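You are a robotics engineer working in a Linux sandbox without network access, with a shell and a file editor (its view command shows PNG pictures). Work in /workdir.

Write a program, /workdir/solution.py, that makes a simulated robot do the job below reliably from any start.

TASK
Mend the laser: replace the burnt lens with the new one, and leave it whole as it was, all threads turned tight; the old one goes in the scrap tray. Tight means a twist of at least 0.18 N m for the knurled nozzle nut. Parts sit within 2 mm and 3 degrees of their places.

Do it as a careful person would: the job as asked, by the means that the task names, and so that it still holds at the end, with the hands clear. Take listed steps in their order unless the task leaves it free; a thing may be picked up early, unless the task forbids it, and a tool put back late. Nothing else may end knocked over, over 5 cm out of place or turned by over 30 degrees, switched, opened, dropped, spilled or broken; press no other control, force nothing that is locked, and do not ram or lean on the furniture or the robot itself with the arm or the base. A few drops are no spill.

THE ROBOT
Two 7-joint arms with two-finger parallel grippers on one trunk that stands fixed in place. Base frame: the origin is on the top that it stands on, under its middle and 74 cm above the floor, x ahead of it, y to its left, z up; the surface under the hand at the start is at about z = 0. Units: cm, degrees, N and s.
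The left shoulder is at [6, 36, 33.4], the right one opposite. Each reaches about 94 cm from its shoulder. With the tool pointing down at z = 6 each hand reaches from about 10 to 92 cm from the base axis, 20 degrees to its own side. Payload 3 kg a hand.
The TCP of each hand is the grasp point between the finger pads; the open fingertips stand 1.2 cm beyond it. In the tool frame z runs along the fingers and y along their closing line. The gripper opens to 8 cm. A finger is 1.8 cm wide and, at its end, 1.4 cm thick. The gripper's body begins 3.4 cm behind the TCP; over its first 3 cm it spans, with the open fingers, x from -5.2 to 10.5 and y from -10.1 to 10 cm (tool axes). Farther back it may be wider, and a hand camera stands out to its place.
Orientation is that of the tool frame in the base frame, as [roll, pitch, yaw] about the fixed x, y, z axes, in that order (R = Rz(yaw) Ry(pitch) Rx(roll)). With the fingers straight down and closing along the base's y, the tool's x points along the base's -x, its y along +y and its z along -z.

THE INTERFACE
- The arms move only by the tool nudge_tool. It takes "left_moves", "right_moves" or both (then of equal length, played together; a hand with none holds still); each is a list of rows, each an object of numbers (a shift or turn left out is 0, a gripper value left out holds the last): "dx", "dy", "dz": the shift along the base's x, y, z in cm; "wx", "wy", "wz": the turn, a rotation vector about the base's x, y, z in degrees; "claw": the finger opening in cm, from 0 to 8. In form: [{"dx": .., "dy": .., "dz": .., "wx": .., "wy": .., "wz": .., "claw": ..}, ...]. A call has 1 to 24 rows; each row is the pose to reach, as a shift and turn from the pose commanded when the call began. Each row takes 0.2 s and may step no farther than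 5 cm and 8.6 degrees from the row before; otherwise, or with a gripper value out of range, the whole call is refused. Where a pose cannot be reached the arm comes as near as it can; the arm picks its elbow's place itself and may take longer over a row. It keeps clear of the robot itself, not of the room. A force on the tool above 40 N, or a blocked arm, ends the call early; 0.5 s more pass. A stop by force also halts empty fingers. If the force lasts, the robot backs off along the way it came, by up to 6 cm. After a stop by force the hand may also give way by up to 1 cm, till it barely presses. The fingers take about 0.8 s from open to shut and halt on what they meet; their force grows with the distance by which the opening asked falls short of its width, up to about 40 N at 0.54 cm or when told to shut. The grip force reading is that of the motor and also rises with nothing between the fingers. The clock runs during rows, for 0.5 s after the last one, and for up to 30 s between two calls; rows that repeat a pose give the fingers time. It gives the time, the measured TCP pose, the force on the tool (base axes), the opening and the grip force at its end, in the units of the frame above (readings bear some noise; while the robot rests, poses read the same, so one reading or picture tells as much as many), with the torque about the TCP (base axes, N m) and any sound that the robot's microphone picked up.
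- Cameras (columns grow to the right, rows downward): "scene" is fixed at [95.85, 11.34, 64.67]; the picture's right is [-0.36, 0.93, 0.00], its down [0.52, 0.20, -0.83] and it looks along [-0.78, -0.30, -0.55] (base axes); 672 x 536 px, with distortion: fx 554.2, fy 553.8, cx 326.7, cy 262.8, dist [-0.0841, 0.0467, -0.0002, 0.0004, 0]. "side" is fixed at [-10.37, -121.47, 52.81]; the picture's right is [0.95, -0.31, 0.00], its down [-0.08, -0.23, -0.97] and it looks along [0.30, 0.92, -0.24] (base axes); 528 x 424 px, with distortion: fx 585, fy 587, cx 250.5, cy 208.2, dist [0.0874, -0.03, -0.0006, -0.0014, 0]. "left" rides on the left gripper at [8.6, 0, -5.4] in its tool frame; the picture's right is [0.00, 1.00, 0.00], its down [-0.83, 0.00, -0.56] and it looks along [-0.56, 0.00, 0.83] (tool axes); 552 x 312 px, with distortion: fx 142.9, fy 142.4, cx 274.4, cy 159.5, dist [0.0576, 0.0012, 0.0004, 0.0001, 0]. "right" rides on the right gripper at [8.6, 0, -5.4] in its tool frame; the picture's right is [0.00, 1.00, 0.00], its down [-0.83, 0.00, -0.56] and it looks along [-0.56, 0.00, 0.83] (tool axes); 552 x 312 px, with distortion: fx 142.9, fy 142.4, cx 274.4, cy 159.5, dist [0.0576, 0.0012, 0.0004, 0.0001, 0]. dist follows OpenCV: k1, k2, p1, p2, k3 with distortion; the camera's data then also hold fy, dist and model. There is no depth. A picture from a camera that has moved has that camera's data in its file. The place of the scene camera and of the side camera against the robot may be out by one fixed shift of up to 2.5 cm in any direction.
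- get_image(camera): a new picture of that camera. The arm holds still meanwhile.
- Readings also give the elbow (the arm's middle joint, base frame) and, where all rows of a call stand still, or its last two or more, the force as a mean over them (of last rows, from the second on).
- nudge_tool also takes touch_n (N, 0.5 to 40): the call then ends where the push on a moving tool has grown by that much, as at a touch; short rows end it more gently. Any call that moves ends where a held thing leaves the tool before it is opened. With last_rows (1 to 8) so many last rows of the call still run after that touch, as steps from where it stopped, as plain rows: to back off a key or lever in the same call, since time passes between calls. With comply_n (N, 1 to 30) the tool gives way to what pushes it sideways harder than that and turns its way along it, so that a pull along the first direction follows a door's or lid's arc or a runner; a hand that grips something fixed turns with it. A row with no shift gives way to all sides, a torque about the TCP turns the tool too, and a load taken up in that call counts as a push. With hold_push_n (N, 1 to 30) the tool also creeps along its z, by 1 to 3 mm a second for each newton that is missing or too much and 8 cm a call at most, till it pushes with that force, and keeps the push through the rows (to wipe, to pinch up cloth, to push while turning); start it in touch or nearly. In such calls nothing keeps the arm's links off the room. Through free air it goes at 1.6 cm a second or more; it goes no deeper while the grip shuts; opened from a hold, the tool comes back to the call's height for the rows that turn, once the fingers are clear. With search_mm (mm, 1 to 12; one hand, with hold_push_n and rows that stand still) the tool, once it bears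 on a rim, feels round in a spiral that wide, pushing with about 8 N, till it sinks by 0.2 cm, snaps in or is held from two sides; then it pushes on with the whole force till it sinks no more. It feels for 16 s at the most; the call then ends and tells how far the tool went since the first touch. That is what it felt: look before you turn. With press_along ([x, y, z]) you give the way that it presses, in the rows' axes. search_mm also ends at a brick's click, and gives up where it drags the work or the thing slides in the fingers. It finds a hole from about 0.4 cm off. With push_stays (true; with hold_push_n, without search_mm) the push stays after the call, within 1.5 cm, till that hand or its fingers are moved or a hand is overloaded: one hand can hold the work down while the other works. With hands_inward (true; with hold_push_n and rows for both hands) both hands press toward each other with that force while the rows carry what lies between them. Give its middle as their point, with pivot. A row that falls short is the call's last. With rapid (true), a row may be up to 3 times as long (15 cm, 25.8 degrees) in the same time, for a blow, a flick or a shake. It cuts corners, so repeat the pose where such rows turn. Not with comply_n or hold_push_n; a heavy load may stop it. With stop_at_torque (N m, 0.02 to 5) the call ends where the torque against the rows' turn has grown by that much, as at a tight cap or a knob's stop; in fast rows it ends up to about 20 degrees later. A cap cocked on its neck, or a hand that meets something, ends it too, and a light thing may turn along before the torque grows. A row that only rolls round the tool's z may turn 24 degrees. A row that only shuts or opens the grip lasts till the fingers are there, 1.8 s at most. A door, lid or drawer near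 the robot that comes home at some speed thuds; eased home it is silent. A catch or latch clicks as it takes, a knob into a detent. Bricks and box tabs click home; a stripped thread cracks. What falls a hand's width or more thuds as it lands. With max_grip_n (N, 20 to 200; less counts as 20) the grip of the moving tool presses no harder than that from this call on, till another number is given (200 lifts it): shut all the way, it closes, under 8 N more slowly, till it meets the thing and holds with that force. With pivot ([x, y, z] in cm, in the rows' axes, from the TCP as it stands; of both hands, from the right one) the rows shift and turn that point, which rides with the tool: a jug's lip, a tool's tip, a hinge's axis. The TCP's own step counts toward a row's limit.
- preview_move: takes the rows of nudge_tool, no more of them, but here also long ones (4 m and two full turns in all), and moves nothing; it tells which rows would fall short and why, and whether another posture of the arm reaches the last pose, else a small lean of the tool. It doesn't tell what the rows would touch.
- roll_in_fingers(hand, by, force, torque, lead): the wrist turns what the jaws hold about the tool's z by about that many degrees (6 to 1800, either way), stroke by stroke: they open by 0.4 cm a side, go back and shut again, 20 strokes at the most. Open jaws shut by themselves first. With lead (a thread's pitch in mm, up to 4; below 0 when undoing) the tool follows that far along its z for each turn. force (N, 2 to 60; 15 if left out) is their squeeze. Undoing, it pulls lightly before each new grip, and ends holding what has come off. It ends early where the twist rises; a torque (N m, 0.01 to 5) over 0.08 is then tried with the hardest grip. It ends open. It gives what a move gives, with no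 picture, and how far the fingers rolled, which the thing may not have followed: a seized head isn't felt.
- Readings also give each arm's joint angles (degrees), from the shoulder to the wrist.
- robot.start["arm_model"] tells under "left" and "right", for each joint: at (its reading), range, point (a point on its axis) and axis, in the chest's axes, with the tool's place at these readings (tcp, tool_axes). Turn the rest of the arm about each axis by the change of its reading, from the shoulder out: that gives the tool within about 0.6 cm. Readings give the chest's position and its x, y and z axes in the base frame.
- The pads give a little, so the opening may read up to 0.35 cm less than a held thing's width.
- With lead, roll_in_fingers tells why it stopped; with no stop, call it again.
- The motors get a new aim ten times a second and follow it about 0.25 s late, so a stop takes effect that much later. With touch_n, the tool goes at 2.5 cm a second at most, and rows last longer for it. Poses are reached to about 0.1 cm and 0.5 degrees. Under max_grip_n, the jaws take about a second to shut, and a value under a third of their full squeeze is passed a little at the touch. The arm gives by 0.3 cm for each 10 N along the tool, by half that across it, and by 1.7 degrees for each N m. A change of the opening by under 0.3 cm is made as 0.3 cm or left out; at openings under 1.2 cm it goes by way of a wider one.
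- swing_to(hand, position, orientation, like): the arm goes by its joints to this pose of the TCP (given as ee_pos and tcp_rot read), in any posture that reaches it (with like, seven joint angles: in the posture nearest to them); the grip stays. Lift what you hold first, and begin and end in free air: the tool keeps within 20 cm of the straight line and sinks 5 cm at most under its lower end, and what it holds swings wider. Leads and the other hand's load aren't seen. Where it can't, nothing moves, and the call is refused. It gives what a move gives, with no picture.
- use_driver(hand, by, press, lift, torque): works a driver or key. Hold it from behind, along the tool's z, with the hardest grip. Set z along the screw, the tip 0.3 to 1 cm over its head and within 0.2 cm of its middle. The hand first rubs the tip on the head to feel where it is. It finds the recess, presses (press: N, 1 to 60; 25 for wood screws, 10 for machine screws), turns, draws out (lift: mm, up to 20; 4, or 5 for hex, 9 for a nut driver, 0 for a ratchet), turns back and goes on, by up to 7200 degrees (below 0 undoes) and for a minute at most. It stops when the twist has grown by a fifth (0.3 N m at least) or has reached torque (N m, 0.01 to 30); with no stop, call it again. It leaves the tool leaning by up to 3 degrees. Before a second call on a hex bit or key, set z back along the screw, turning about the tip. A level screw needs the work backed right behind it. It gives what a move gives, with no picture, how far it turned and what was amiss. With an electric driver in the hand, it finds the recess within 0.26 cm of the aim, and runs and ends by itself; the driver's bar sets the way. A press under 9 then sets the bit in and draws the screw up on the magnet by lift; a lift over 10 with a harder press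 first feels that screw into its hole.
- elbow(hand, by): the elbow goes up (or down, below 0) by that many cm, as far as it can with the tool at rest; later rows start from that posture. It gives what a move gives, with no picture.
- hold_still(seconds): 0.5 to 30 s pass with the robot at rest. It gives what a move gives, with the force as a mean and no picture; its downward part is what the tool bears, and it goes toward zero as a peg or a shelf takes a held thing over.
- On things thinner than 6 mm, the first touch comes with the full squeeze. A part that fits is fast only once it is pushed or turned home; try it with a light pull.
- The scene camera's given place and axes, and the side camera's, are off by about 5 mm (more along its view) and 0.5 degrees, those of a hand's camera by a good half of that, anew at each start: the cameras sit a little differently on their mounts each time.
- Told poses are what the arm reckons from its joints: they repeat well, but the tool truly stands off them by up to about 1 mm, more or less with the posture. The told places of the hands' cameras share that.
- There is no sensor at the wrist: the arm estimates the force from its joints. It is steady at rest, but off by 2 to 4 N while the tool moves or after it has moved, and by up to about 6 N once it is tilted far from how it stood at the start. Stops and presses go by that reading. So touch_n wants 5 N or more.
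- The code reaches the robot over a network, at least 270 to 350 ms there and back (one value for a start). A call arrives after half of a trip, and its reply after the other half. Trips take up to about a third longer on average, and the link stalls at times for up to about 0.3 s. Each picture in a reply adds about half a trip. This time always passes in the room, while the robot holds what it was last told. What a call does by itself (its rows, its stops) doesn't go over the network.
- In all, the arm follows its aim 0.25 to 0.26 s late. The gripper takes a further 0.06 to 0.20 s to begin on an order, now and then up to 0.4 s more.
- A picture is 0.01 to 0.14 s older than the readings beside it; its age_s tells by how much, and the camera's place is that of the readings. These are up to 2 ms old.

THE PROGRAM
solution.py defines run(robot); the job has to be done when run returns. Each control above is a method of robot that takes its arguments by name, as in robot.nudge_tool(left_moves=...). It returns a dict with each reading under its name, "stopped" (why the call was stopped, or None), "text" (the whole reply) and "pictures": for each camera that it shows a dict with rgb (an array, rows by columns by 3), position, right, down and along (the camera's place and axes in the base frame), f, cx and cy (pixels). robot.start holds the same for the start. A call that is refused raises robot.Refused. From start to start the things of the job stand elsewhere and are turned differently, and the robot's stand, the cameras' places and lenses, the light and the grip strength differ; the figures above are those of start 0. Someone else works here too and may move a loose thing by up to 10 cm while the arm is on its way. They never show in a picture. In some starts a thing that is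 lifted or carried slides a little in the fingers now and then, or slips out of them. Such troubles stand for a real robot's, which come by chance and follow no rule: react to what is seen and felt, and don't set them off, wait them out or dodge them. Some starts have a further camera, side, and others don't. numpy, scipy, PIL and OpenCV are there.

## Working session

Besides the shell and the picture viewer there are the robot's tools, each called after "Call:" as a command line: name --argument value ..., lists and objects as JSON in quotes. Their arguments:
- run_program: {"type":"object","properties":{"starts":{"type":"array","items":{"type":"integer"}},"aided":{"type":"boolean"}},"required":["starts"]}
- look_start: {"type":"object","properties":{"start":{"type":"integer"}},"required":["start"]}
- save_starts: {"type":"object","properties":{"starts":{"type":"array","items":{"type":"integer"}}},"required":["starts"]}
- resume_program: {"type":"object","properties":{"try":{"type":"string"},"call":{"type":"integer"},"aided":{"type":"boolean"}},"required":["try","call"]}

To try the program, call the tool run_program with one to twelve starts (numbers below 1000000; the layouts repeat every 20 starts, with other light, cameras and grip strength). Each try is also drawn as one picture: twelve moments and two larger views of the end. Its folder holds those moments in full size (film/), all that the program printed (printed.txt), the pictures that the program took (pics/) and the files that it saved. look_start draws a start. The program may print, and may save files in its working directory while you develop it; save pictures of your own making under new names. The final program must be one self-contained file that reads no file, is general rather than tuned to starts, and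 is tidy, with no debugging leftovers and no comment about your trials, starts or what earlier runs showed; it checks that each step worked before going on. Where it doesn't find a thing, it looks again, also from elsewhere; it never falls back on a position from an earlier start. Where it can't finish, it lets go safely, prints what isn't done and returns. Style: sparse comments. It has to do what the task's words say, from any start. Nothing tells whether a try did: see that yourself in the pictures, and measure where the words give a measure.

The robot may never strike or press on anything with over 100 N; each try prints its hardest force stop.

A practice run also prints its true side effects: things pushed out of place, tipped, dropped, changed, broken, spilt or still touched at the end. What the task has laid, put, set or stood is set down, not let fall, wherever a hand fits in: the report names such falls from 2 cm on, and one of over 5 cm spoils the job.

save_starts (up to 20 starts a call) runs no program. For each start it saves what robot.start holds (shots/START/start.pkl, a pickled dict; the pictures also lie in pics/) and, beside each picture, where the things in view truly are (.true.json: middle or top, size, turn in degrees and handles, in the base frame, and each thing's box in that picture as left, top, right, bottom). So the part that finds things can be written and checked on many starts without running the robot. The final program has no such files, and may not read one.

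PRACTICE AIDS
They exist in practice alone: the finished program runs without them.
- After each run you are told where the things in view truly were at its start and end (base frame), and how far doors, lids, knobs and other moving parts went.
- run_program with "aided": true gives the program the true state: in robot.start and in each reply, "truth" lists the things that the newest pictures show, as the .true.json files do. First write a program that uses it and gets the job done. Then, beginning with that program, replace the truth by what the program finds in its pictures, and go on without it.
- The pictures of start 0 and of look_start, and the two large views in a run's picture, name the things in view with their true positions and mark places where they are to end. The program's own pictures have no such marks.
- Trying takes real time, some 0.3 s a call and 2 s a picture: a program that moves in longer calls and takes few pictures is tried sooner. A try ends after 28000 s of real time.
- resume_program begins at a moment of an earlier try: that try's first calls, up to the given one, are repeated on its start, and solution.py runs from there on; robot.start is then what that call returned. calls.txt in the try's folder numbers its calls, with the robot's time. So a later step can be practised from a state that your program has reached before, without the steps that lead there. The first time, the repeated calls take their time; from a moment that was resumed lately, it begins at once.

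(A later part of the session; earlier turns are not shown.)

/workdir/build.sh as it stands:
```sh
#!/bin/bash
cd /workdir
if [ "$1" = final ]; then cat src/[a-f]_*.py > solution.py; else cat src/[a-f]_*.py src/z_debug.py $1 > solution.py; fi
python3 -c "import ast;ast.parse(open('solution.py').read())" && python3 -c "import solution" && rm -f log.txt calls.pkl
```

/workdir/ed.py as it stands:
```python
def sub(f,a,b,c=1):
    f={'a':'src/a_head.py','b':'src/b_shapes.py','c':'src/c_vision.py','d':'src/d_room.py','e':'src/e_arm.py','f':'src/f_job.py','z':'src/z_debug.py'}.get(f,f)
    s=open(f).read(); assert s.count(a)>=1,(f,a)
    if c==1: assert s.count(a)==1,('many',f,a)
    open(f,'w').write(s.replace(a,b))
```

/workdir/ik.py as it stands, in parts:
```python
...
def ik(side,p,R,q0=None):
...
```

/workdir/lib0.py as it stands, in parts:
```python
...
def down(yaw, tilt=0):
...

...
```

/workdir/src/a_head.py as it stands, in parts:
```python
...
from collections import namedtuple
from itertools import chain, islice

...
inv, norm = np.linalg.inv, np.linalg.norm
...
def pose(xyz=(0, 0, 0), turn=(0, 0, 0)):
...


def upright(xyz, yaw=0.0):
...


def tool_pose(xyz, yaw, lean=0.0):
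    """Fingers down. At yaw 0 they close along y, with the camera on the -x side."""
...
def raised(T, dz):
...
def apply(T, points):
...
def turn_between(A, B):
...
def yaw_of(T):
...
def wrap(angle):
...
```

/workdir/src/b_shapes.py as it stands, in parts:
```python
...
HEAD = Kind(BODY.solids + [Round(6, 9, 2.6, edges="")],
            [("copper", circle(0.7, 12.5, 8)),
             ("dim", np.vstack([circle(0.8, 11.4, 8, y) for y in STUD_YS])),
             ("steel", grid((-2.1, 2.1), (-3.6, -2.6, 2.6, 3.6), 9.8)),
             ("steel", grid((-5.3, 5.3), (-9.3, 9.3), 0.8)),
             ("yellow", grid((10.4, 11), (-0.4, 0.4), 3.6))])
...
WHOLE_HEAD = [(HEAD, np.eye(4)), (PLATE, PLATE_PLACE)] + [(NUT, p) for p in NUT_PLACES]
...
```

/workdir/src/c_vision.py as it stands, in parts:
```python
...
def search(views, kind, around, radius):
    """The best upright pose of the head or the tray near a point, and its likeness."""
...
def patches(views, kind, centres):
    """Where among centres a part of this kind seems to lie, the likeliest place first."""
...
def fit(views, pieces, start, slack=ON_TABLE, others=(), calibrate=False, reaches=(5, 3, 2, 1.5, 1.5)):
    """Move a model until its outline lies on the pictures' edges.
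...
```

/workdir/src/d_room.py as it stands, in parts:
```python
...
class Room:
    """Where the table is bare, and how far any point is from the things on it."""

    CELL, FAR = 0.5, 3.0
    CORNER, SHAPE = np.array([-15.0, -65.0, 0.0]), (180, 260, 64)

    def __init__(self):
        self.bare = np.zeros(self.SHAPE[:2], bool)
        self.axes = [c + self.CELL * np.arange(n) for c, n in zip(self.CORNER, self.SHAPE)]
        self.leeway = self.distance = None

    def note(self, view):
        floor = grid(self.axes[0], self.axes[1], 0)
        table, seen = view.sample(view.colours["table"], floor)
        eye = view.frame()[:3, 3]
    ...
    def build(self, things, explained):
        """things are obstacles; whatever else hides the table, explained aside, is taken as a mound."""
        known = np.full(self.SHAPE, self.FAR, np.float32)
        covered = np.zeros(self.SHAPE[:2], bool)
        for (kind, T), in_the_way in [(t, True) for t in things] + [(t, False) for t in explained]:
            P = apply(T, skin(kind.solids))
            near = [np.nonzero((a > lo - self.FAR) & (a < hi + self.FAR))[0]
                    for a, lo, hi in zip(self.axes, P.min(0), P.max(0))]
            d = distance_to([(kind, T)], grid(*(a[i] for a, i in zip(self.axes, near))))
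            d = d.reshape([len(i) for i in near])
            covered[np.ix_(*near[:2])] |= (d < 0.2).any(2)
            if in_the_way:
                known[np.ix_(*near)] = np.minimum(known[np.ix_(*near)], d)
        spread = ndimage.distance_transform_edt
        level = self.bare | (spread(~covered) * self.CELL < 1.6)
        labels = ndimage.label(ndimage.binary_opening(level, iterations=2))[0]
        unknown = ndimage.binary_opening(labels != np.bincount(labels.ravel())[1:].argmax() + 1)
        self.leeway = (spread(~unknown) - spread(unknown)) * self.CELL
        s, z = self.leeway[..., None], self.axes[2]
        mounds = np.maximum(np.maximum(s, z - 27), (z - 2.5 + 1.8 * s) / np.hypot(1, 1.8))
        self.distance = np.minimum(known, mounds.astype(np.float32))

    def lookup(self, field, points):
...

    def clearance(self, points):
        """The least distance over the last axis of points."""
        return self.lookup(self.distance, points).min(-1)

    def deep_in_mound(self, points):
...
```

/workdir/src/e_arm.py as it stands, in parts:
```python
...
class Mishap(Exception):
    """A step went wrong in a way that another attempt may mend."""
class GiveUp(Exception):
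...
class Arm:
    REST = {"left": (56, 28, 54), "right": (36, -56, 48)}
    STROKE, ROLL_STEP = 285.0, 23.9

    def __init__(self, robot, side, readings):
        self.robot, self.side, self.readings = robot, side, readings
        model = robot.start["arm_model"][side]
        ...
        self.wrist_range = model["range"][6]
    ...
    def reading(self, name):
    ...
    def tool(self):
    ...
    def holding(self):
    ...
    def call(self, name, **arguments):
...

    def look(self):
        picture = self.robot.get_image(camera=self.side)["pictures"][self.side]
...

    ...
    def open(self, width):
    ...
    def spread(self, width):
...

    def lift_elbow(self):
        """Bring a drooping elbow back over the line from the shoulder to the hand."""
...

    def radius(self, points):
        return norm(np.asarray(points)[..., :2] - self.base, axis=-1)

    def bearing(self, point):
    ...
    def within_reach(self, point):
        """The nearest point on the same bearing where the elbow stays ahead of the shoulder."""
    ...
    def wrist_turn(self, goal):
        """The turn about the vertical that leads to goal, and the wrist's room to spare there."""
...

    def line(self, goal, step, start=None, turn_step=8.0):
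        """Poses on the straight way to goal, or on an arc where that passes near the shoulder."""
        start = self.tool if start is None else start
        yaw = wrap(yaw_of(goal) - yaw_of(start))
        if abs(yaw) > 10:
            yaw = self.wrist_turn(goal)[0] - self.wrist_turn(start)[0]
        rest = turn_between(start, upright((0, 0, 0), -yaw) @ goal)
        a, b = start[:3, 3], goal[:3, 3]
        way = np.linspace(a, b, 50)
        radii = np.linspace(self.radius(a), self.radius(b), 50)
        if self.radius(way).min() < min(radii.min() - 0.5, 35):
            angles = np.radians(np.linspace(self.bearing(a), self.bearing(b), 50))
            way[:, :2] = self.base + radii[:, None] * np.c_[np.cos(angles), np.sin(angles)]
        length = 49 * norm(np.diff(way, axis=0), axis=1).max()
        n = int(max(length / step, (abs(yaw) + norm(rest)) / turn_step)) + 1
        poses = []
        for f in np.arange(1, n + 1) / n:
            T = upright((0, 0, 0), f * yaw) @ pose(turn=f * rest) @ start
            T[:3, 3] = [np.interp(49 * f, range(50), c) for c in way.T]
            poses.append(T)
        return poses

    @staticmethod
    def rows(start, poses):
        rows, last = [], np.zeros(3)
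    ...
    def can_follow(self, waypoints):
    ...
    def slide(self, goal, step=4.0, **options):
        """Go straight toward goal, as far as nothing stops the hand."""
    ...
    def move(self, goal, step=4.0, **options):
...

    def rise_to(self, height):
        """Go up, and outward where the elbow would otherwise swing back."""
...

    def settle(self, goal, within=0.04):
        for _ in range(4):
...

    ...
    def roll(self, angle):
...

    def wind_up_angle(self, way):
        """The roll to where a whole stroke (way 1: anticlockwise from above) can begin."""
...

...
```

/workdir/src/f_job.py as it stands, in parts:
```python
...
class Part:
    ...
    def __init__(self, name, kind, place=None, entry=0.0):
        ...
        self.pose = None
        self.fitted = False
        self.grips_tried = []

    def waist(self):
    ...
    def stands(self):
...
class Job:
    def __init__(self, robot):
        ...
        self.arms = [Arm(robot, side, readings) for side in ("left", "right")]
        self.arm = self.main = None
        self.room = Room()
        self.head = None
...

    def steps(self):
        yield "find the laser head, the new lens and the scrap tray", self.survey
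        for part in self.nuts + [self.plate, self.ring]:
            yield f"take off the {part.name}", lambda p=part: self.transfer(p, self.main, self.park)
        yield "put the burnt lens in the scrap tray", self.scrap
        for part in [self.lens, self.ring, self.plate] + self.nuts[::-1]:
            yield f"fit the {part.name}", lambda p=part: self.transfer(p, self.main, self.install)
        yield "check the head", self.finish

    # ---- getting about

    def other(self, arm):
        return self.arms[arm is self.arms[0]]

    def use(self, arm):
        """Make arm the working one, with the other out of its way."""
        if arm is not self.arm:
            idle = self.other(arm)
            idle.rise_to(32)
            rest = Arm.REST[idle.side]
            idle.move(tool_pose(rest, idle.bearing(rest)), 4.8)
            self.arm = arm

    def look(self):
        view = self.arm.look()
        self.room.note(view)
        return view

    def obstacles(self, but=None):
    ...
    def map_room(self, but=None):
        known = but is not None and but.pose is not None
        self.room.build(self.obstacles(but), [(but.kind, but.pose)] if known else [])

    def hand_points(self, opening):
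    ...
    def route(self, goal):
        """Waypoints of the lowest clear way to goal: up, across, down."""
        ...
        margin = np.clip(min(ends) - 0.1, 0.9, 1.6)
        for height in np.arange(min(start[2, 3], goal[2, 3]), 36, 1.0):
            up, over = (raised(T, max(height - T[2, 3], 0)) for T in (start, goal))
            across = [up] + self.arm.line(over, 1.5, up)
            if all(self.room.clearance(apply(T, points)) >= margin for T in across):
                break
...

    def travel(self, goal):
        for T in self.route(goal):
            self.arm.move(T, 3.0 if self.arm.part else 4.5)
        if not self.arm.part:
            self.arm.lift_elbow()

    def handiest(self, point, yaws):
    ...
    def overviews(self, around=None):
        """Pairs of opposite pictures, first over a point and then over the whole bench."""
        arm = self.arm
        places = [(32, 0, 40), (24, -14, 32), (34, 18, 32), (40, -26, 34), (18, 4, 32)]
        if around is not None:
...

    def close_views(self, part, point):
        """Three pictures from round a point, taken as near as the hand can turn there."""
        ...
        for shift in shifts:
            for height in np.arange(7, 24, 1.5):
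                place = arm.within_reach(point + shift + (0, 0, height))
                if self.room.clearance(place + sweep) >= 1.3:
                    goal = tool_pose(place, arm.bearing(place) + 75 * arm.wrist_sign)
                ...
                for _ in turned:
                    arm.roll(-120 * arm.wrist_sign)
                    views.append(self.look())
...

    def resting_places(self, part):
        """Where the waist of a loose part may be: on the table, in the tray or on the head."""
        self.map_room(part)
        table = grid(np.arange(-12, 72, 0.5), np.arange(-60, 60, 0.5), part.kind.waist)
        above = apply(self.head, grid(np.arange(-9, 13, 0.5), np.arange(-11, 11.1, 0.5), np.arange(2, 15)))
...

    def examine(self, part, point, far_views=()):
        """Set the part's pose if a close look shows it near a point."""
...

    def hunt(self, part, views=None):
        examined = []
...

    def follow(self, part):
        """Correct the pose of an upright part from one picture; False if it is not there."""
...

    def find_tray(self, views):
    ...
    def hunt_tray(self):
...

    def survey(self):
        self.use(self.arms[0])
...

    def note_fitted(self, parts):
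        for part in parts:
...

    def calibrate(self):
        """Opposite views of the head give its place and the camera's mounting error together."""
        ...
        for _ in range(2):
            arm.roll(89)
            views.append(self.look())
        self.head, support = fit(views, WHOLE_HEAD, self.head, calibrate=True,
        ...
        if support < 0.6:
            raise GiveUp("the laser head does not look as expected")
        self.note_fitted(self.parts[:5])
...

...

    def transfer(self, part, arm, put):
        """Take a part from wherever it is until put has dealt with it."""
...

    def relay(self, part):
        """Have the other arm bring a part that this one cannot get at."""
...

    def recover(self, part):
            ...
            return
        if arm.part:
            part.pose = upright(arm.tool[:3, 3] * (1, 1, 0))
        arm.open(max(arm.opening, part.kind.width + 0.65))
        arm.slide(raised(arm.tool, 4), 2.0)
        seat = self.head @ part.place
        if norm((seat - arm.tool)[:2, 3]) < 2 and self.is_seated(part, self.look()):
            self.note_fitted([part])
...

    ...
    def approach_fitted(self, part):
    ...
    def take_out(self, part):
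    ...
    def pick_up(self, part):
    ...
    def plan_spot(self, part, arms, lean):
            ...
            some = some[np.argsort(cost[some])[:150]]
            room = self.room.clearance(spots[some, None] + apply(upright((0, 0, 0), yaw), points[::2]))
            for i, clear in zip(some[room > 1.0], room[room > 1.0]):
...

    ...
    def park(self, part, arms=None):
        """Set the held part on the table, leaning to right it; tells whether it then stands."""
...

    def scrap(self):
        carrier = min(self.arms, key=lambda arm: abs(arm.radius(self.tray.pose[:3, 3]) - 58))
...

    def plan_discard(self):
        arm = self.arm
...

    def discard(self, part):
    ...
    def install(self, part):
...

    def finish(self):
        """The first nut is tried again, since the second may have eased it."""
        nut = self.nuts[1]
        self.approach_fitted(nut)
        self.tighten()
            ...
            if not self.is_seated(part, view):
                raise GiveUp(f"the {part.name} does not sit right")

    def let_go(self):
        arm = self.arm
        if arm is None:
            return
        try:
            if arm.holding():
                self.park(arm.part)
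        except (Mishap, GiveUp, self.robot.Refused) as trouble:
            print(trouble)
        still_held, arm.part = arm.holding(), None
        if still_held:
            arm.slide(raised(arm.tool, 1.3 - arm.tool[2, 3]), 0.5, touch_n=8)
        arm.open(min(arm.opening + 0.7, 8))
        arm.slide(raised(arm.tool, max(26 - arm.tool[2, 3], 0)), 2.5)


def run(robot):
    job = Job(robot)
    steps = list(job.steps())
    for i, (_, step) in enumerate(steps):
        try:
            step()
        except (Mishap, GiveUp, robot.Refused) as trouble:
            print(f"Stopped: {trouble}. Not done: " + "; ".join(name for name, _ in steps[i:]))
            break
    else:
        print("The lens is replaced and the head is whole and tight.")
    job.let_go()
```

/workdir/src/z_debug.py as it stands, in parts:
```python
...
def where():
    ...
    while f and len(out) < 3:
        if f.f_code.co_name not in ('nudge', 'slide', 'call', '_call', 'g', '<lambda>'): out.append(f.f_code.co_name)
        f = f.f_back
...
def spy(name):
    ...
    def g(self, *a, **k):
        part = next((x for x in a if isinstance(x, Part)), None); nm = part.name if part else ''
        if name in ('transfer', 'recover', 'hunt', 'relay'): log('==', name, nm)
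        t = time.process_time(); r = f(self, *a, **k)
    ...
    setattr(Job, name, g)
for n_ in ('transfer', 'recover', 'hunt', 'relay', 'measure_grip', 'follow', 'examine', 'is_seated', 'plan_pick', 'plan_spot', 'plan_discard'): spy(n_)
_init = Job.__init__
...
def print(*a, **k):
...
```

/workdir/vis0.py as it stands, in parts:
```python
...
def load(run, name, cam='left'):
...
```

```bash
cd /workdir; cp -r src /tmp/src_v2; cat > /tmp/e1.py <<'E'
exec(open('/workdir/ed.py').read())
# ---- room
sub('d','''    """Where the table is bare, and how far any point is from the things on it."""

    CELL, FAR = 0.5, 3.0
    CORNER, SHAPE = np.array([-15.0, -65.0, 0.0]), (180, 260, 64)
''','''    """Where the table is bare, and how far any point is from the things on it."""

    CELL, FAR, TALLEST = 0.5, 3.0, 27.0
    CORNER, SHAPE = np.array([-15.0, -75.0, 0.0]), (180, 256, 68)
    LEFT_LIMIT = 52.0  # a wall may stand just beyond the left shoulder
''')
sub('d','''        self.leeway = self.distance = None
''','''        self.leeway = None
        self.distance = self.wary_distance = np.broadcast_to(self.axes[2] - self.TALLEST, self.SHAPE)
''')
sub('d','''        """things are obstacles; whatever else hides the table, explained aside, is taken as a mound."""
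''','''        """things are obstacles; whatever else hides the table, explained aside, is taken as a mound.

        The wary map gives sheer sides to the broad mounds ahead of the robot.
        """
''')
sub('d','''        s, z = self.leeway[..., None], self.axes[2]
        mounds = np.maximum(np.maximum(s, z - 27), (z - 2.5 + 1.8 * s) / np.hypot(1, 1.8))
        self.distance = np.minimum(known, mounds.astype(np.float32))
''','''        x, y, z = np.ix_(*self.axes)
        s = self.leeway[..., None]
        mounds = np.maximum(np.maximum(s, z - self.TALLEST), (z - 2.5 + 1.8 * s) / np.hypot(1, 1.8))
        self.distance = np.minimum(np.minimum(known, mounds), self.LEFT_LIMIT - y)
        blocks = np.maximum(spread((s > -5) | (x < 20)) * self.CELL - 6.5, z - self.TALLEST)
        self.wary_distance = np.minimum(self.distance, blocks)
''')
sub('d','''    def clearance(self, points):
        """The least distance over the last axis of points."""
        return self.lookup(self.distance, points).min(-1)
''','''    def clearance(self, points, wary=False):
        """The least distance over the last axis of points."""
        return self.lookup(self.wary_distance if wary else self.distance, points).min(-1)
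''')
# ---- arm
sub('e','''    REST = {"left": (56, 28, 54), "right": (36, -56, 48)}
''','''    REST = {"left": (62, 28, 48), "right": (40, -62, 42)}
    EASY_TWIST = {"left": 12, "right": 0}  # of the upper arm; keeps the left elbow off the wall
''')
s=open('src/e_arm.py').read()
a=s.index('    def lift_elbow'); b=s.index('    def radius')
s=s[:a]+'''    def straighten(self):
        """Undo, with the tool at rest, the twist that turning the hand leaves in the upper arm."""
        for _ in range(5):
            like = np.array(self.reading("joint angles"))
            twist = like[2] - self.EASY_TWIST[self.side]
            if abs(twist) < 15:
                return
            like[[0, 2]] += np.clip(twist, -30, 30) * np.array([1, -1])
            try:
                self.call("swing_to", hand=self.side, position=self.tool[:3, 3].tolist(),
                          orientation=list(self.reading("tcp_rot")), like=like.tolist())
            except self.robot.Refused:
                return

'''+s[b:]
a=s.index('    def line('); b=s.index('    @staticmethod\n    def rows')
s=s[:a]+'''    def line(self, goal, step, start=None, turn_step=8.0):
        """Poses on the way to goal, which runs evenly in radius, bearing and height."""
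        start = self.tool if start is None else start
        yaw = wrap(yaw_of(goal) - yaw_of(start))
        if abs(yaw) > 10:
            yaw = self.wrist_turn(goal)[0] - self.wrist_turn(start)[0]
        rest = turn_between(start, upright((0, 0, 0), -yaw) @ goal)
        a, b = (np.array([self.radius(T[:3, 3]), np.radians(self.bearing(T[:3, 3])), T[2, 3]])
                for T in (start, goal))
        length = norm((b - a) * (1, max(a[0], b[0]), 1))
        n = int(max(length / step, (abs(yaw) + norm(rest)) / turn_step)) + 1
        poses = []
        for f in np.arange(1, n + 1) / n:
            radius, angle, height = a + f * (b - a)
            T = upright((0, 0, 0), f * yaw) @ pose(turn=f * rest) @ start
            T[:3, 3] = np.r_[self.base + radius * np.array([np.cos(angle), np.sin(angle)]), height]
            poses.append(T)
        return poses

'''+s[b:]
a=s.index('    def rise_to('); b=s.index('    def settle')
s=s[:a]+'''    def fly(self, goal):
        """Move through free air, minding the posture on the way."""
        for T in self.line(goal, 45, turn_step=125):
            self.move(T, 3.0 if self.part else 4.5)
            self.straighten()

'''+s[b:]
s=s.replace('''    def wind_up_angle(self''','''    def swivel(self, angle):
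        """Roll in free air."""
        self.roll(angle)
        self.straighten()

    def wind_up_angle(self''')
open('src/e_arm.py','w').write(s)

# ---- job
s=open('src/f_job.py').read()
def between(start,end,new):
    global s
    a=s.index(start); b=s.index(end,a) if end else len(s)
    s=s[:a]+new+s[b:]
def rep(a,b):
    global s
    assert s.count(a)==1,(s.count(a),a); s=s.replace(a,b)
rep('''        self.arm = self.main = None
''','''        self.main, self.arm = self.arms
''')
between('    def steps(self):','    # ---- getting about','''    def steps(self):
        """The job as (words, action, part); an action tells whether it is finished."""
        return ([("find the laser head, the new lens and the scrap tray", self.survey, self.lens)]
                + [(f"take off the {part.name}", self.remove, part)
                   for part in self.nuts + [self.plate, self.ring]]
                + [("put the burnt lens in the scrap tray", self.scrap, self.burnt)]
                + [(f"fit the {part.name}", self.refit, part)
                   for part in [self.lens, self.ring, self.plate] + self.nuts[::-1]]
                + [("check the nuts", self.finish, self.nuts[1])])

    def persist(self, action, part):
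        mishaps, upset = [], False
        for _ in range(16):
            try:
                if upset:
                    self.recover(part)
                upset = False
                if action(part):
                    return
            except Mishap as mishap:
                mishaps.append(str(mishap))
                if mishaps.count(str(mishap)) == 5:
                    raise GiveUp(mishap) from None
                print(f"Trying again: {mishap}.")
                upset = True
        raise GiveUp(f"the {part.name} could not be handled")

''')
between('    def use(self, arm):','    def look(self):','''    def use(self, arm):
        """Make arm the working one, with the other out of its way."""
        if arm is not self.arm:
            self.withdraw()
            self.arm = arm

    def withdraw(self):
        rest = Arm.REST[self.arm.side]
        self.map_room()
        self.travel(tool_pose(rest, self.arm.bearing(rest)))

''')
rep('''        known = but is not None and but.pose is not None
        self.room.build(self.obstacles(but), [(but.kind, but.pose)] if known else [])
''','''        if self.head is not None:
            known = but is not None and but.pose is not None
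            self.room.build(self.obstacles(but), [(but.kind, but.pose)] if known else [])
''')
rep('''            if all(self.room.clearance(apply(T, points)) >= margin for T in across):''',
'''            if all(self.room.clearance(apply(T, points), wary=True) >= margin for T in across):''')
rep('''        for height in np.arange(min(start[2, 3], goal[2, 3]), 36, 1.0):''','''        for height in np.arange(min(start[2, 3], goal[2, 3], 33), 33.5):''')
rep('''            self.arm.move(T, 3.0 if self.arm.part else 4.5)
        if not self.arm.part:
            self.arm.lift_elbow()
''','''            self.arm.fly(T)
''')
between('        places = [(32, 0, 40)','    def close_views','''        places = [(32, 0, 40), (24, -14, 32), (34, 18, 32), (40, -26, 34), (18, 4, 32), (54, 30, 34),
                  (56, -38, 34)]
        if around is not None:
            places.insert(0, (around[0], min(around[1], 36), 31))
        for place in places:
            place = arm.within_reach(np.array(place, float))
            goal = tool_pose(place, arm.bearing(place) + 45 * arm.wrist_sign)
            if arm.can_follow(self.route(goal)):
                self.travel(goal)
                first = self.look()
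                arm.swivel(-180 * arm.wrist_sign)
                yield [first, self.look()]

''')
rep('''                if self.room.clearance(place + sweep) >= 1.3:''','''                if self.room.clearance(place + sweep, wary=True) >= 1.3:''')
rep('''            for height in np.arange(7, 24, 1.5):''','''            for height in np.arange(7, 30, 1.5):''')
rep('''                    arm.roll(-120 * arm.wrist_sign)''','''                    arm.swivel(-120 * arm.wrist_sign)''')
rep('''np.arange(-60, 60, 0.5), part.kind.waist)''','''np.arange(-70, Room.LEFT_LIMIT - 3, 0.5), part.kind.waist)''')
between('    def hunt(self, part, views=None):','    def follow(','''    def seek(self, part, view_sets):
        examined = []
        for views in view_sets:
            centres = self.resting_places(part)
            for point in islice(patches(views, part.kind, centres[self.arm.radius(centres) < 78]), 3):
                if all(norm(point - other) > 2 for other in examined):
                    examined.append(point)
                    if self.examine(part, point, views):
                        return True
        return False

    def hunt(self, part, view_sets=()):
        """Find a loose part with the working hand's camera, or else with the other's."""
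        arm, around = self.arm, None if part.pose is None else part.waist()
        if not self.seek(part, chain(view_sets, self.overviews(around))):
            self.use(self.other(arm))
            if not self.seek(part, self.overviews(around)):
                raise GiveUp(f"the {part.name} is nowhere to be seen")
            self.use(arm)

''')
between('    def survey(self):','    def note_fitted','''    def survey(self, lens):
        self.use(self.main)
        for views in self.overviews():
            head, score = search(views, HEAD, (30, 0), 48)
            if score > 0.65:
                break
        else:
            raise GiveUp("the laser head is nowhere to be seen")
        self.head = fit(views, WHOLE_HEAD, head, reaches=(3, 2, 1.5)).pose
        self.note_fitted(self.parts[:5])
        self.main = min(self.arms, key=lambda arm: abs(arm.radius(self.head[:3, 3]) - 50))
        self.use(self.main)
        views += self.calibrate()
        if not self.find_tray(views):
            self.hunt_tray()
        self.hunt(lens, [views])
        return True

''')
rep('''            arm.roll(89)
''','''            arm.swivel(89)
''')
rep('''            raise GiveUp("the laser head does not look as expected")''','''            raise Mishap("the laser head does not look as expected")''')
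between('    def transfer(self','    def relay(','''    def take(self, part, arm):
        """Take a part from wherever it is; False if it had to be brought within reach first."""
        self.use(arm)
        if part.fitted:
            self.take_out(part)
        elif not self.pick_up(part):
            self.relay(part)
        return arm.holding()

    def remove(self, part):
        return part.stands() or self.take(part, self.main) and self.park(part)

    def refit(self, part):
        return self.take(part, self.main) and self.install(part)

''')
rep('''        if arm.part:
            part.pose = upright(arm.tool[:3, 3] * (1, 1, 0))
        arm.open(''','''        if arm.part:
            part.pose = upright(arm.tool[:3, 3] * (1, 1, 0))
        elif part.pose is None or norm(part.waist() - arm.tool[:3, 3]) > 9:
            arm.slide(raised(arm.tool, 3), 1.0)
            return
        arm.open(''')
between('    def scrap(self):','    def plan_discard','''    def scrap(self, part):
        carrier = min(self.arms, key=lambda arm: abs(arm.radius(self.tray.pose[:3, 3]) - 58))
        if part.fitted and carrier.radius(self.head[:3, 3]) < 32:
            self.take(part, self.main)
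            self.park(part, self.arms)
            return False
        self.use(carrier)
        self.hunt_tray()
        return self.take(part, carrier) and self.discard(part)

''')
rep('''spots[some, None] + apply(upright((0, 0, 0), yaw), points[::2]))''','''spots[some, None] + apply(upright((0, 0, 0), yaw), points[::2]), wary=True)''')
between('    def finish(self):','        self.approach_fitted(nut)','''    def finish(self, nut):
        """The first nut is tried again, since the second may have eased it."""
        if not nut.fitted:
            self.refit(nut)
            return False
''')
between('''                raise GiveUp(f"the {part.name} does not sit right")

    def let_go''',None,'''                raise GiveUp(f"the {part.name} does not sit right")
        return True

    def let_go(self):
        arm = self.arm
        if arm.holding():
            with suppress(Mishap, GiveUp):
                self.park(arm.part)
        still_held, arm.part = arm.holding(), None
        if still_held:
            arm.slide(raised(arm.tool, 1.3 - arm.tool[2, 3]), 0.5, touch_n=8)
        arm.open(min(arm.opening + 0.7, 8))
        arm.slide(raised(arm.tool, 4), 2.0)
        with suppress(Mishap):
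            self.withdraw()


def run(robot):
    job = Job(robot)
    steps = job.steps()
    try:
        while steps:
            job.persist(*steps[0][1:])
            del steps[0]
        print("The lens is replaced and the head is whole and tight.")
    except (GiveUp, robot.Refused) as trouble:
        print(f"Stopped: {trouble}. Not done: " + "; ".join(step[0] for step in steps))
    with suppress(robot.Refused):
        job.let_go()
''')
open('src/f_job.py','w').write(s)
sub('a','from itertools','from contextlib import suppress\nfrom itertools')
sub('z',"('transfer', 'recover', 'hunt', 'relay'): log","('take', 'recover', 'hunt', 'relay'): log")
sub('z',"for n_ in ('transfer',","for n_ in ('take',")
sub('z',"('nudge', 'slide', 'call',","('nudge', 'slide', 'fly', 'call',")
E
python3 /tmp/e1.py && ./build.sh && cat > /tmp/q2.py <<'E'
import sys; sys.path.insert(0,'/workdir')
from ik import *
for z in (2,8,12,20,30,40,48):
    print(z,[(r,int(ik('left',np.array([6+r,36,z]),down(-90))[0][1])) for r in (30,35,40,45,50,56)])
E
python3 /tmp/q2.py
```

```text
2 [(30, 17), (35, 18), (40, 21), (45, 24), (50, 29), (56, 34)]
8 [(30, -2), (35, 3), (40, 9), (45, 14), (50, 19), (56, 26)]
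12 [(30, -14), (35, -6), (40, 1), (45, 7), (50, 13), (56, 21)]
20 [(30, -33), (35, -22), (40, -13), (45, -4), (50, 3), (56, 12)]
30 [(30, -45), (35, -34), (40, -24), (45, -15), (50, -6), (56, 4)]
40 [(30, -48), (35, -38), (40, -28), (45, -19), (50, -11), (56, 0)]
48 [(30, -47), (35, -38), (40, -29), (45, -20), (50, -11), (56, 0)]
```

```bash
cd /workdir; cat > /tmp/e2.py <<'E'
exec(open('/workdir/ed.py').read())
sub('f','''        if arm.part:
            part.pose = upright(arm.tool[:3, 3] * (1, 1, 0))
        elif part.pose is None or norm(part.waist() - arm.tool[:3, 3]) > 9:
            arm.slide(raised(arm.tool, 3), 1.0)
            return
        arm.open(max(arm.opening, part.kind.width + 0.65))
        arm.slide(raised(arm.tool, 4), 2.0)
        seat = self.head @ part.place
''','''        if arm.part:
            part.pose, part.astray = upright(arm.tool[:3, 3] * (1, 1, 0)), True
        elif part.pose is not None and norm(part.waist() - arm.tool[:3, 3]) < 9:
            part.astray = True
        arm.open(max(arm.opening, part.kind.width + 0.65))
        arm.slide(raised(arm.tool, 4), 2.0)
        if part.astray:
            self.find_again(part)
            part.astray = False

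    def find_again(self, part):
        arm, seat = self.arm, self.head @ part.place
''')
sub('f','''        self.fitted = False
        self.grips_tried''','''        self.fitted = self.astray = False
        self.grips_tried''')
E
python3 /tmp/e2.py; ./build.sh; python3 - <<'E'
import pickle
for s in range(20):
    d=pickle.load(open(f'/workdir/shots/{s}/start.pkl','rb')); print(s,d['left_ee_pos'],d['left_joint angles'][2],d['right_ee_pos'],d['right_joint angles'][2])
E
```

```text
0 [48.07, 6.78, 36.37] 20.9 [47.62, -39.26, 40.82] -1.7
1 [67.57, 13.66, 40.5] 5.1 [48.66, -33.05, 40.51] 3.7
2 [51.11, 15.48, 42.6] 6.6 [56.04, -36.92, 35.68] -0.5
3 [58.01, 12.76, 36.01] 5.4 [48.36, -28.28, 34.37] 4.5
4 [51.71, -0.75, 42.28] 4.3 [46.96, -44.4, 36.9] -1.1
5 [59.22, 21.72, 37.37] 4.8 [53.79, -20.6, 38.12] 5.3
6 [59.75, 13.78, 40.69] 4.5 [52.42, -46.01, 38.42] -0.4
7 [55.85, 19.08, 35.38] 4.9 [60.66, -20.91, 33.73] 5.0
8 [47.55, 25.59, 38.81] 5.3 [56.85, -9.08, 36.46] 4.7
9 [62.68, 19.16, 32.53] 5.8 [43.89, -29.19, 37.26] 5.0
10 [50.1, 19.04, 36.34] 8.1 [61.67, -31.51, 37.0] 1.1
11 [57.8, 10.74, 38.29] 5.8 [47.97, -35.48, 42.52] -1.7
12 [62.35, 17.79, 36.72] 4.5 [46.24, -27.58, 43.14] 5.8
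13 [47.59, 33.95, 37.88] -0.3 [54.82, -8.98, 40.82] 4.8
14 [48.24, 5.27, 39.21] 4.8 [48.2, -34.62, 43.17] -1.3
15 [59.79, 13.78, 41.32] 4.6 [60.72, -33.73, 34.49] 1.0
16 [48.32, 4.19, 36.9] 3.9 [46.81, -36.37, 41.65] -1.7
17 [60.59, 23.61, 38.33] 4.2 [59.18, -24.14, 37.35] 4.6
18 [56.88, 8.46, 33.92] 3.7 [48.22, -33.78, 42.6] 1.6
19 [47.2, 22.7, 34.78] 9.9 [50.58, -22.28, 38.96] 7.2
```

Call:
run_program --starts '[0,4,18,9,15,1,3,6,7,8,10,14]' --aided true

```text
start 0: the program ran to its end; ended at 498 s after 246 calls; force stops 0; side effects: none; picture: runs/022_start0/film.png
truly, at the start (base frame, cm): lens middle [15.6, -23.1, 1.0], turned -178.0 degrees; pressure ring middle [31.0, -11.0, 8.1], turned -90.0 degrees; gas nozzle middle [31.0, -11.0, 12.0], turned -90.0 degrees; knurled nozzle nut middle [31.0, -5.5, 10.6], turned -90.0 degrees; knurled nozzle nut middle [31.0, -16.5, 10.6], turned -90.0 degrees; burnt lens middle [31.0, -11.0, 6.9], turned -90.0 degrees; scrap tray top [31.0, 19.0, 0.4], turned -90.0 degrees; leaflet middle [62.3, -4.1, 13.3], turned -93.0 degrees; scrap tray middle [31.0, 19.0, 1.4], turned -90.0 degrees
truly, at the end (base frame, cm): lens middle [17.1, -30.5, 1.0], turned -173.0 degrees; pressure ring middle [23.8, 5.9, 0.9], turned -90.0 degrees; gas nozzle middle [37.9, 3.8, 3.0], turned -30.0 degrees; knurled nozzle nut middle [19.9, 1.8, 0.8], turned -10.0 degrees; knurled nozzle nut middle [17.8, -10.2, 0.8], turned -8.0 degrees; burnt lens middle [30.8, 19.1, 1.4], turned -45.0 degrees; scrap tray top [31.0, 19.0, 0.4], turned -90.0 degrees
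Trying again: the fingers missed the new lens.
Stopped: there is no clear way to the new lens. Not done: fit the new lens; fit the pressure ring; fit the gas nozzle; fit the nozzle nut; fit the nozzle nut; check the nuts

start 4: the program ran to its end; ended at 444 s after 206 calls; force stops 0; side effects: none; picture: runs/022_start4/film.png
truly, at the start (base frame, cm): lens middle [4.7, -20.3, 1.0], turned 161.0 degrees; pressure ring middle [21.0, -11.0, 8.1], turned -90.0 degrees; gas nozzle middle [21.0, -11.0, 12.0], turned -90.0 degrees; knurled nozzle nut middle [21.0, -5.5, 10.6], turned -90.0 degrees; knurled nozzle nut middle [21.0, -16.5, 10.6], turned -90.0 degrees; burnt lens middle [21.0, -11.0, 6.9], turned -90.0 degrees; scrap tray top [21.0, 19.0, 0.4], turned -90.0 degrees; leaflet middle [52.7, 0.3, 13.3], turned -102.0 degrees
truly, at the end (base frame, cm): lens middle [4.7, -20.3, 1.0], turned 161.0 degrees; pressure ring middle [32.0, 12.0, 0.9], turned -50.0 degrees; gas nozzle middle [20.1, 4.1, 3.0], turned -10.0 degrees; knurled nozzle nut middle [30.1, 4.1, 0.8], turned 10.0 degrees; knurled nozzle nut middle [34.1, -26.0, 0.8], turned 13.0 degrees; burnt lens middle [20.7, 19.0, 1.4], turned -33.0 degrees; scrap tray top [21.0, 19.0, 0.4], turned -90.0 degrees
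Stopped: there is no clear way to the new lens. Not done: fit the new lens; fit the pressure ring; fit the gas nozzle; fit the nozzle nut; fit the nozzle nut; check the nuts

start 18: the program ran to its end; ended at 883 s after 443 calls; force stops 0; side effects: none; picture: runs/022_start18/film.png
truly, at the start (base frame, cm): lens middle [22.0, -19.9, 1.0], turned 33.0 degrees; pressure ring middle [31.0, -11.0, 8.1], turned -90.0 degrees; gas nozzle middle [31.0, -11.0, 12.0], turned -90.0 degrees; knurled nozzle nut middle [31.0, -5.5, 10.6], turned -90.0 degrees; knurled nozzle nut middle [31.0, -16.5, 10.6], turned -90.0 degrees; burnt lens middle [31.0, -11.0, 6.9], turned -90.0 degrees; scrap tray top [31.0, 19.0, 0.4], turned -90.0 degrees; leaflet middle [61.2, -13.7, 13.3], turned -92.0 degrees; torch middle [68.0, 33.0, 2.2], turned -70.0 degrees; scrap tray middle [31.0, 19.0, 1.4], turned -90.0 degrees
truly, at the end (base frame, cm): lens middle [31.0, -11.0, 6.9], turned 137.0 degrees; pressure ring middle [31.0, -11.0, 8.1], turned -91.0 degrees; gas nozzle middle [31.0, -11.0, 12.0], turned -90.0 degrees; knurled nozzle nut middle [31.0, -5.5, 10.6], turned 67.0 degrees; knurled nozzle nut middle [31.0, -16.5, 10.6], turned 1.0 degrees; burnt lens middle [31.0, 19.0, 1.4], turned -135.0 degrees; scrap tray top [31.0, 19.0, 0.4], turned -90.0 degrees
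Trying again: the new lens slipped.
The lens is replaced and the head is whole and tight.

start 9: the program ran to its end; ended at 789 s after 385 calls; force stops 0; side effects: none; picture: runs/022_start9/film.png
truly, at the start (base frame, cm): lens middle [35.2, -19.2, 1.0], turned -6.0 degrees; pressure ring middle [26.0, -6.0, 8.1], turned -90.0 degrees; gas nozzle middle [26.0, -6.0, 12.0], turned -90.0 degrees; knurled nozzle nut middle [26.0, -0.5, 10.6], turned -90.0 degrees; knurled nozzle nut middle [26.0, -11.5, 10.6], turned -90.0 degrees; burnt lens middle [26.0, -6.0, 6.9], turned -90.0 degrees; scrap tray top [26.0, 24.0, 0.4], turned -90.0 degrees; leaflet middle [53.1, 4.9, 13.3], turned -86.0 degrees; torch middle [63.0, 38.0, 2.2], turned -70.0 degrees
truly, at the end (base frame, cm): lens middle [26.0, -5.9, 6.9], turned 153.0 degrees; pressure ring middle [25.9, -5.9, 8.1], turned -80.0 degrees; gas nozzle middle [26.0, -6.1, 12.0], turned -90.0 degrees; knurled nozzle nut middle [26.0, -0.5, 10.6], turned 122.0 degrees; knurled nozzle nut middle [26.0, -11.5, 10.6], turned -17.0 degrees; burnt lens middle [25.8, 24.0, 1.4], turned -135.0 degrees; scrap tray top [26.0, 24.0, 0.4], turned -90.0 degrees
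The lens is replaced and the head is whole and tight.

start 15: the program ran to its end; ended at 496 s after 252 calls; force stops 0; side effects: none; picture: runs/022_start15/film.png
truly, at the start (base frame, cm): lens middle [15.8, -24.2, 1.0], turned 79.0 degrees; pressure ring middle [31.0, -6.0, 8.1], turned -90.0 degrees; gas nozzle middle [31.0, -6.0, 12.0], turned -90.0 degrees; knurled nozzle nut middle [31.0, -0.5, 10.6], turned -90.0 degrees; knurled nozzle nut middle [31.0, -11.5, 10.6], turned -90.0 degrees; burnt lens middle [31.0, -6.0, 6.9], turned -90.0 degrees; scrap tray top [31.0, 24.0, 0.4], turned -90.0 degrees; leaflet middle [55.0, -4.5, 13.3], turned -85.0 degrees
truly, at the end (base frame, cm): lens middle [18.1, 8.1, 1.0], turned 99.0 degrees; pressure ring middle [28.1, 9.9, 0.9], turned -90.0 degrees; gas nozzle middle [32.1, -26.1, 3.0], turned -90.0 degrees; knurled nozzle nut middle [18.1, 2.0, 0.8], turned -6.0 degrees; knurled nozzle nut middle [18.1, -10.0, 0.8], turned -7.0 degrees; burnt lens middle [31.1, 24.0, 1.4], turned -134.0 degrees; scrap tray top [31.0, 24.0, 0.4], turned -90.0 degrees; scrap tray middle [31.0, 24.0, 1.4], turned -90.0 degrees; leaflet middle [55.0, -4.5, 13.3], turned -85.0 degrees
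Trying again: the right hand was held up on its way.
Trying again: the right hand was held up on its way.
Trying again: the right hand was held up on its way.
Trying again: the right hand was held up on its way.
Stopped: the right hand was held up on its way. Not done: fit the new lens; fit the pressure ring; fit the gas nozzle; fit the nozzle nut; fit the nozzle nut; check the nuts

start 1: the program ran to its end; ended at 895 s after 421 calls; force stops 0; side effects: none; picture: runs/022_start1/film.png
truly, at the start (base frame, cm): lens middle [24.2, -30.3, 1.0], turned 108.0 degrees; pressure ring middle [26.0, -6.0, 8.1], turned -90.0 degrees; gas nozzle middle [26.0, -6.0, 12.0], turned -90.0 degrees; knurled nozzle nut middle [26.0, -0.5, 10.6], turned -90.0 degrees; knurled nozzle nut middle [26.0, -11.5, 10.6], turned -90.0 degrees; burnt lens middle [26.0, -6.0, 6.9], turned -90.0 degrees; leaflet middle [56.1, -13.8, 13.3], turned -74.0 degrees
truly, at the end (base frame, cm): lens middle [26.0, -5.9, 6.9], turned 93.0 degrees; pressure ring middle [26.0, -5.9, 8.1], turned -90.0 degrees; gas nozzle middle [26.0, -6.1, 12.0], turned -90.0 degrees; knurled nozzle nut middle [26.0, -0.5, 10.6], turned 106.0 degrees; knurled nozzle nut middle [26.0, -11.5, 10.6], turned 60.0 degrees; burnt lens middle [26.1, 24.2, 1.4], turned -135.0 degrees; scrap tray top [26.0, 24.0, 0.4], turned -90.0 degrees
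The lens is replaced and the head is whole and tight.

start 3: the program ran to its end; ended at 789 s after 399 calls; force stops 0; side effects: none; picture: runs/022_start3/film.png
truly, at the start (base frame, cm): lens middle [14.4, -8.7, 1.0], turned 91.0 degrees; pressure ring middle [26.0, -6.0, 8.1], turned -90.0 degrees; gas nozzle middle [26.0, -6.0, 12.0], turned -90.0 degrees; knurled nozzle nut middle [26.0, -0.5, 10.6], turned -90.0 degrees; knurled nozzle nut middle [26.0, -11.5, 10.6], turned -90.0 degrees; burnt lens middle [26.0, -6.0, 6.9], turned -90.0 degrees; scrap tray top [26.0, 24.0, 0.4], turned -90.0 degrees; leaflet middle [55.4, -10.3, 13.3], turned -106.0 degrees; torch middle [63.0, 38.0, 2.2], turned -70.0 degrees
truly, at the end (base frame, cm): lens middle [26.0, -6.0, 6.9], turned 1.0 degrees; pressure ring middle [26.0, -6.0, 8.1], turned -91.0 degrees; gas nozzle middle [26.0, -6.0, 12.0], turned -90.0 degrees; knurled nozzle nut middle [26.0, -0.5, 10.6], turned 76.0 degrees; knurled nozzle nut middle [29.9, -24.0, 0.8], turned -51.0 degrees; burnt lens middle [26.0, 24.2, 1.4], turned -135.0 degrees; scrap tray top [26.0, 24.0, 0.4], turned -90.0 degrees
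Stopped: a nut does not come tight. Not done: fit the nozzle nut; fit the nozzle nut; check the nuts

start 6: the program ran to its end; ended at 878 s after 419 calls; force stops 0; side effects: none; picture: runs/022_start6/film.png
truly, at the start (base frame, cm): lens middle [14.9, -9.1, 1.0], turned 19.0 degrees; pressure ring middle [31.0, -11.0, 8.1], turned -90.0 degrees; gas nozzle middle [31.0, -11.0, 12.0], turned -90.0 degrees; knurled nozzle nut middle [31.0, -5.5, 10.6], turned -90.0 degrees; knurled nozzle nut middle [31.0, -16.5, 10.6], turned -90.0 degrees; burnt lens middle [31.0, -11.0, 6.9], turned -90.0 degrees; scrap tray top [31.0, 19.0, 0.4], turned -90.0 degrees; leaflet middle [57.0, -10.6, 13.3], turned -97.0 degrees; torch middle [68.0, 33.0, 2.2], turned -70.0 degrees
truly, at the end (base frame, cm): lens middle [31.0, -10.9, 6.9], turned 70.0 degrees; pressure ring middle [31.0, -10.9, 8.1], turned -81.0 degrees; gas nozzle middle [31.0, -11.0, 12.0], turned -89.0 degrees; knurled nozzle nut middle [31.0, -5.5, 10.6], turned -5.0 degrees; knurled nozzle nut middle [31.0, -16.5, 10.6], turned 18.0 degrees; burnt lens middle [31.2, 19.1, 1.4], turned -135.0 degrees; scrap tray top [31.0, 19.0, 0.4], turned -90.0 degrees
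The lens is replaced and the head is whole and tight.

start 7: the program ran to its end; ended at 843 s after 412 calls; force stops 0; side effects: none; picture: runs/022_start7/film.png
truly, at the start (base frame, cm): lens middle [21.5, -19.0, 1.0], turned -141.0 degrees; pressure ring middle [31.0, -1.0, 8.1], turned -90.0 degrees; gas nozzle middle [31.0, -1.0, 12.0], turned -90.0 degrees; knurled nozzle nut middle [31.0, 4.5, 10.6], turned -90.0 degrees; knurled nozzle nut middle [31.0, -6.5, 10.6], turned -90.0 degrees; burnt lens middle [31.0, -1.0, 6.9], turned -90.0 degrees; scrap tray top [31.0, 29.0, 0.4], turned -90.0 degrees; leaflet middle [56.2, -1.1, 13.3], turned -81.0 degrees; torch middle [68.0, 43.0, 2.2], turned -70.0 degrees; scrap tray middle [31.0, 29.0, 1.4], turned -90.0 degrees
truly, at the end (base frame, cm): lens middle [31.0, -0.9, 6.9], turned -120.0 degrees; pressure ring middle [31.1, -0.9, 8.1], turned 104.0 degrees; gas nozzle middle [30.9, -1.0, 12.0], turned -90.0 degrees; knurled nozzle nut middle [31.0, 4.5, 10.6], turned 26.0 degrees; knurled nozzle nut middle [31.0, -6.5, 10.6], turned 155.0 degrees; burnt lens middle [31.0, 29.0, 1.4], turned -135.0 degrees; scrap tray top [31.0, 29.0, 0.4], turned -90.0 degrees
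The lens is replaced and the head is whole and tight.

start 8: the program ran to its end; ended at 806 s after 383 calls; force stops 0; side effects: none; picture: runs/022_start8/film.png
truly, at the start (base frame, cm): lens middle [23.0, -11.5, 1.0], turned -13.0 degrees; pressure ring middle [31.0, 4.0, 8.1], turned -90.0 degrees; gas nozzle middle [31.0, 4.0, 12.0], turned -90.0 degrees; knurled nozzle nut middle [31.0, 9.5, 10.6], turned -90.0 degrees; knurled nozzle nut middle [31.0, -1.5, 10.6], turned -90.0 degrees; burnt lens middle [31.0, 4.0, 6.9], turned -90.0 degrees; scrap tray top [31.0, 34.0, 0.4], turned -90.0 degrees; leaflet middle [53.8, 4.0, 13.3], turned -84.0 degrees; scrap tray middle [31.0, 34.0, 1.4], turned -90.0 degrees
truly, at the end (base frame, cm): lens middle [31.0, 4.0, 6.9], turned -13.0 degrees; pressure ring middle [31.0, 4.0, 8.1], turned -46.0 degrees; gas nozzle middle [31.0, 4.1, 12.0], turned -90.0 degrees; knurled nozzle nut middle [31.0, 9.5, 10.6], turned -20.0 degrees; knurled nozzle nut middle [31.0, -1.5, 10.6], turned 126.0 degrees; burnt lens middle [31.0, 34.0, 1.4], turned -135.0 degrees; scrap tray top [31.0, 34.0, 0.4], turned -90.0 degrees
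The lens is replaced and the head is whole and tight.

start 10: the program ran to its end; ended at 832 s after 402 calls; force stops 0; side effects: none; picture: runs/022_start10/film.png
truly, at the start (base frame, cm): lens middle [29.7, -19.2, 1.0], turned 51.0 degrees; pressure ring middle [31.0, -1.0, 8.1], turned -90.0 degrees; gas nozzle middle [31.0, -1.0, 12.0], turned -90.0 degrees; knurled nozzle nut middle [31.0, 4.5, 10.6], turned -90.0 degrees; knurled nozzle nut middle [31.0, -6.5, 10.6], turned -90.0 degrees; burnt lens middle [31.0, -1.0, 6.9], turned -90.0 degrees; scrap tray top [31.0, 29.0, 0.4], turned -90.0 degrees; leaflet middle [62.7, -13.4, 13.3], turned -96.0 degrees; scrap tray middle [31.0, 29.0, 1.4], turned -90.0 degrees
truly, at the end (base frame, cm): lens middle [31.0, -1.0, 6.9], turned -159.0 degrees; pressure ring middle [31.0, -1.0, 8.1], turned -106.0 degrees; gas nozzle middle [31.0, -1.0, 12.0], turned -90.0 degrees; knurled nozzle nut middle [31.0, 4.5, 10.6], turned 81.0 degrees; knurled nozzle nut middle [31.0, -6.5, 10.6], turned 7.0 degrees; burnt lens middle [31.1, 29.2, 1.4], turned -46.0 degrees; scrap tray top [31.0, 29.0, 0.4], turned -90.0 degrees
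The lens is replaced and the head is whole and tight.

start 14: the program ran to its end; ended at 886 s after 439 calls; force stops 0; side effects: none; picture: runs/022_start14/film.png
truly, at the start (base frame, cm): lens middle [27.1, -30.4, 1.0], turned 5.0 degrees; pressure ring middle [26.0, -6.0, 8.1], turned -90.0 degrees; gas nozzle middle [26.0, -6.0, 12.0], turned -90.0 degrees; knurled nozzle nut middle [26.0, -0.5, 10.6], turned -90.0 degrees; knurled nozzle nut middle [26.0, -11.5, 10.6], turned -90.0 degrees; burnt lens middle [26.0, -6.0, 6.9], turned -90.0 degrees; scrap tray top [26.0, 24.0, 0.4], turned -90.0 degrees; leaflet middle [52.9, -8.8, 13.3], turned -104.0 degrees
truly, at the end (base frame, cm): lens middle [25.9, -6.0, 6.9], turned -25.0 degrees; pressure ring middle [26.0, -6.0, 8.1], turned -105.0 degrees; gas nozzle middle [26.0, -6.1, 12.0], turned -90.0 degrees; knurled nozzle nut middle [26.0, -0.5, 10.6], turned 39.0 degrees; knurled nozzle nut middle [26.0, -11.5, 10.6], turned -29.0 degrees; burnt lens middle [25.5, 23.3, 1.4], turned -41.0 degrees; scrap tray top [26.0, 24.0, 0.4], turned -90.0 degrees
The lens is replaced and the head is whole and tight.
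```

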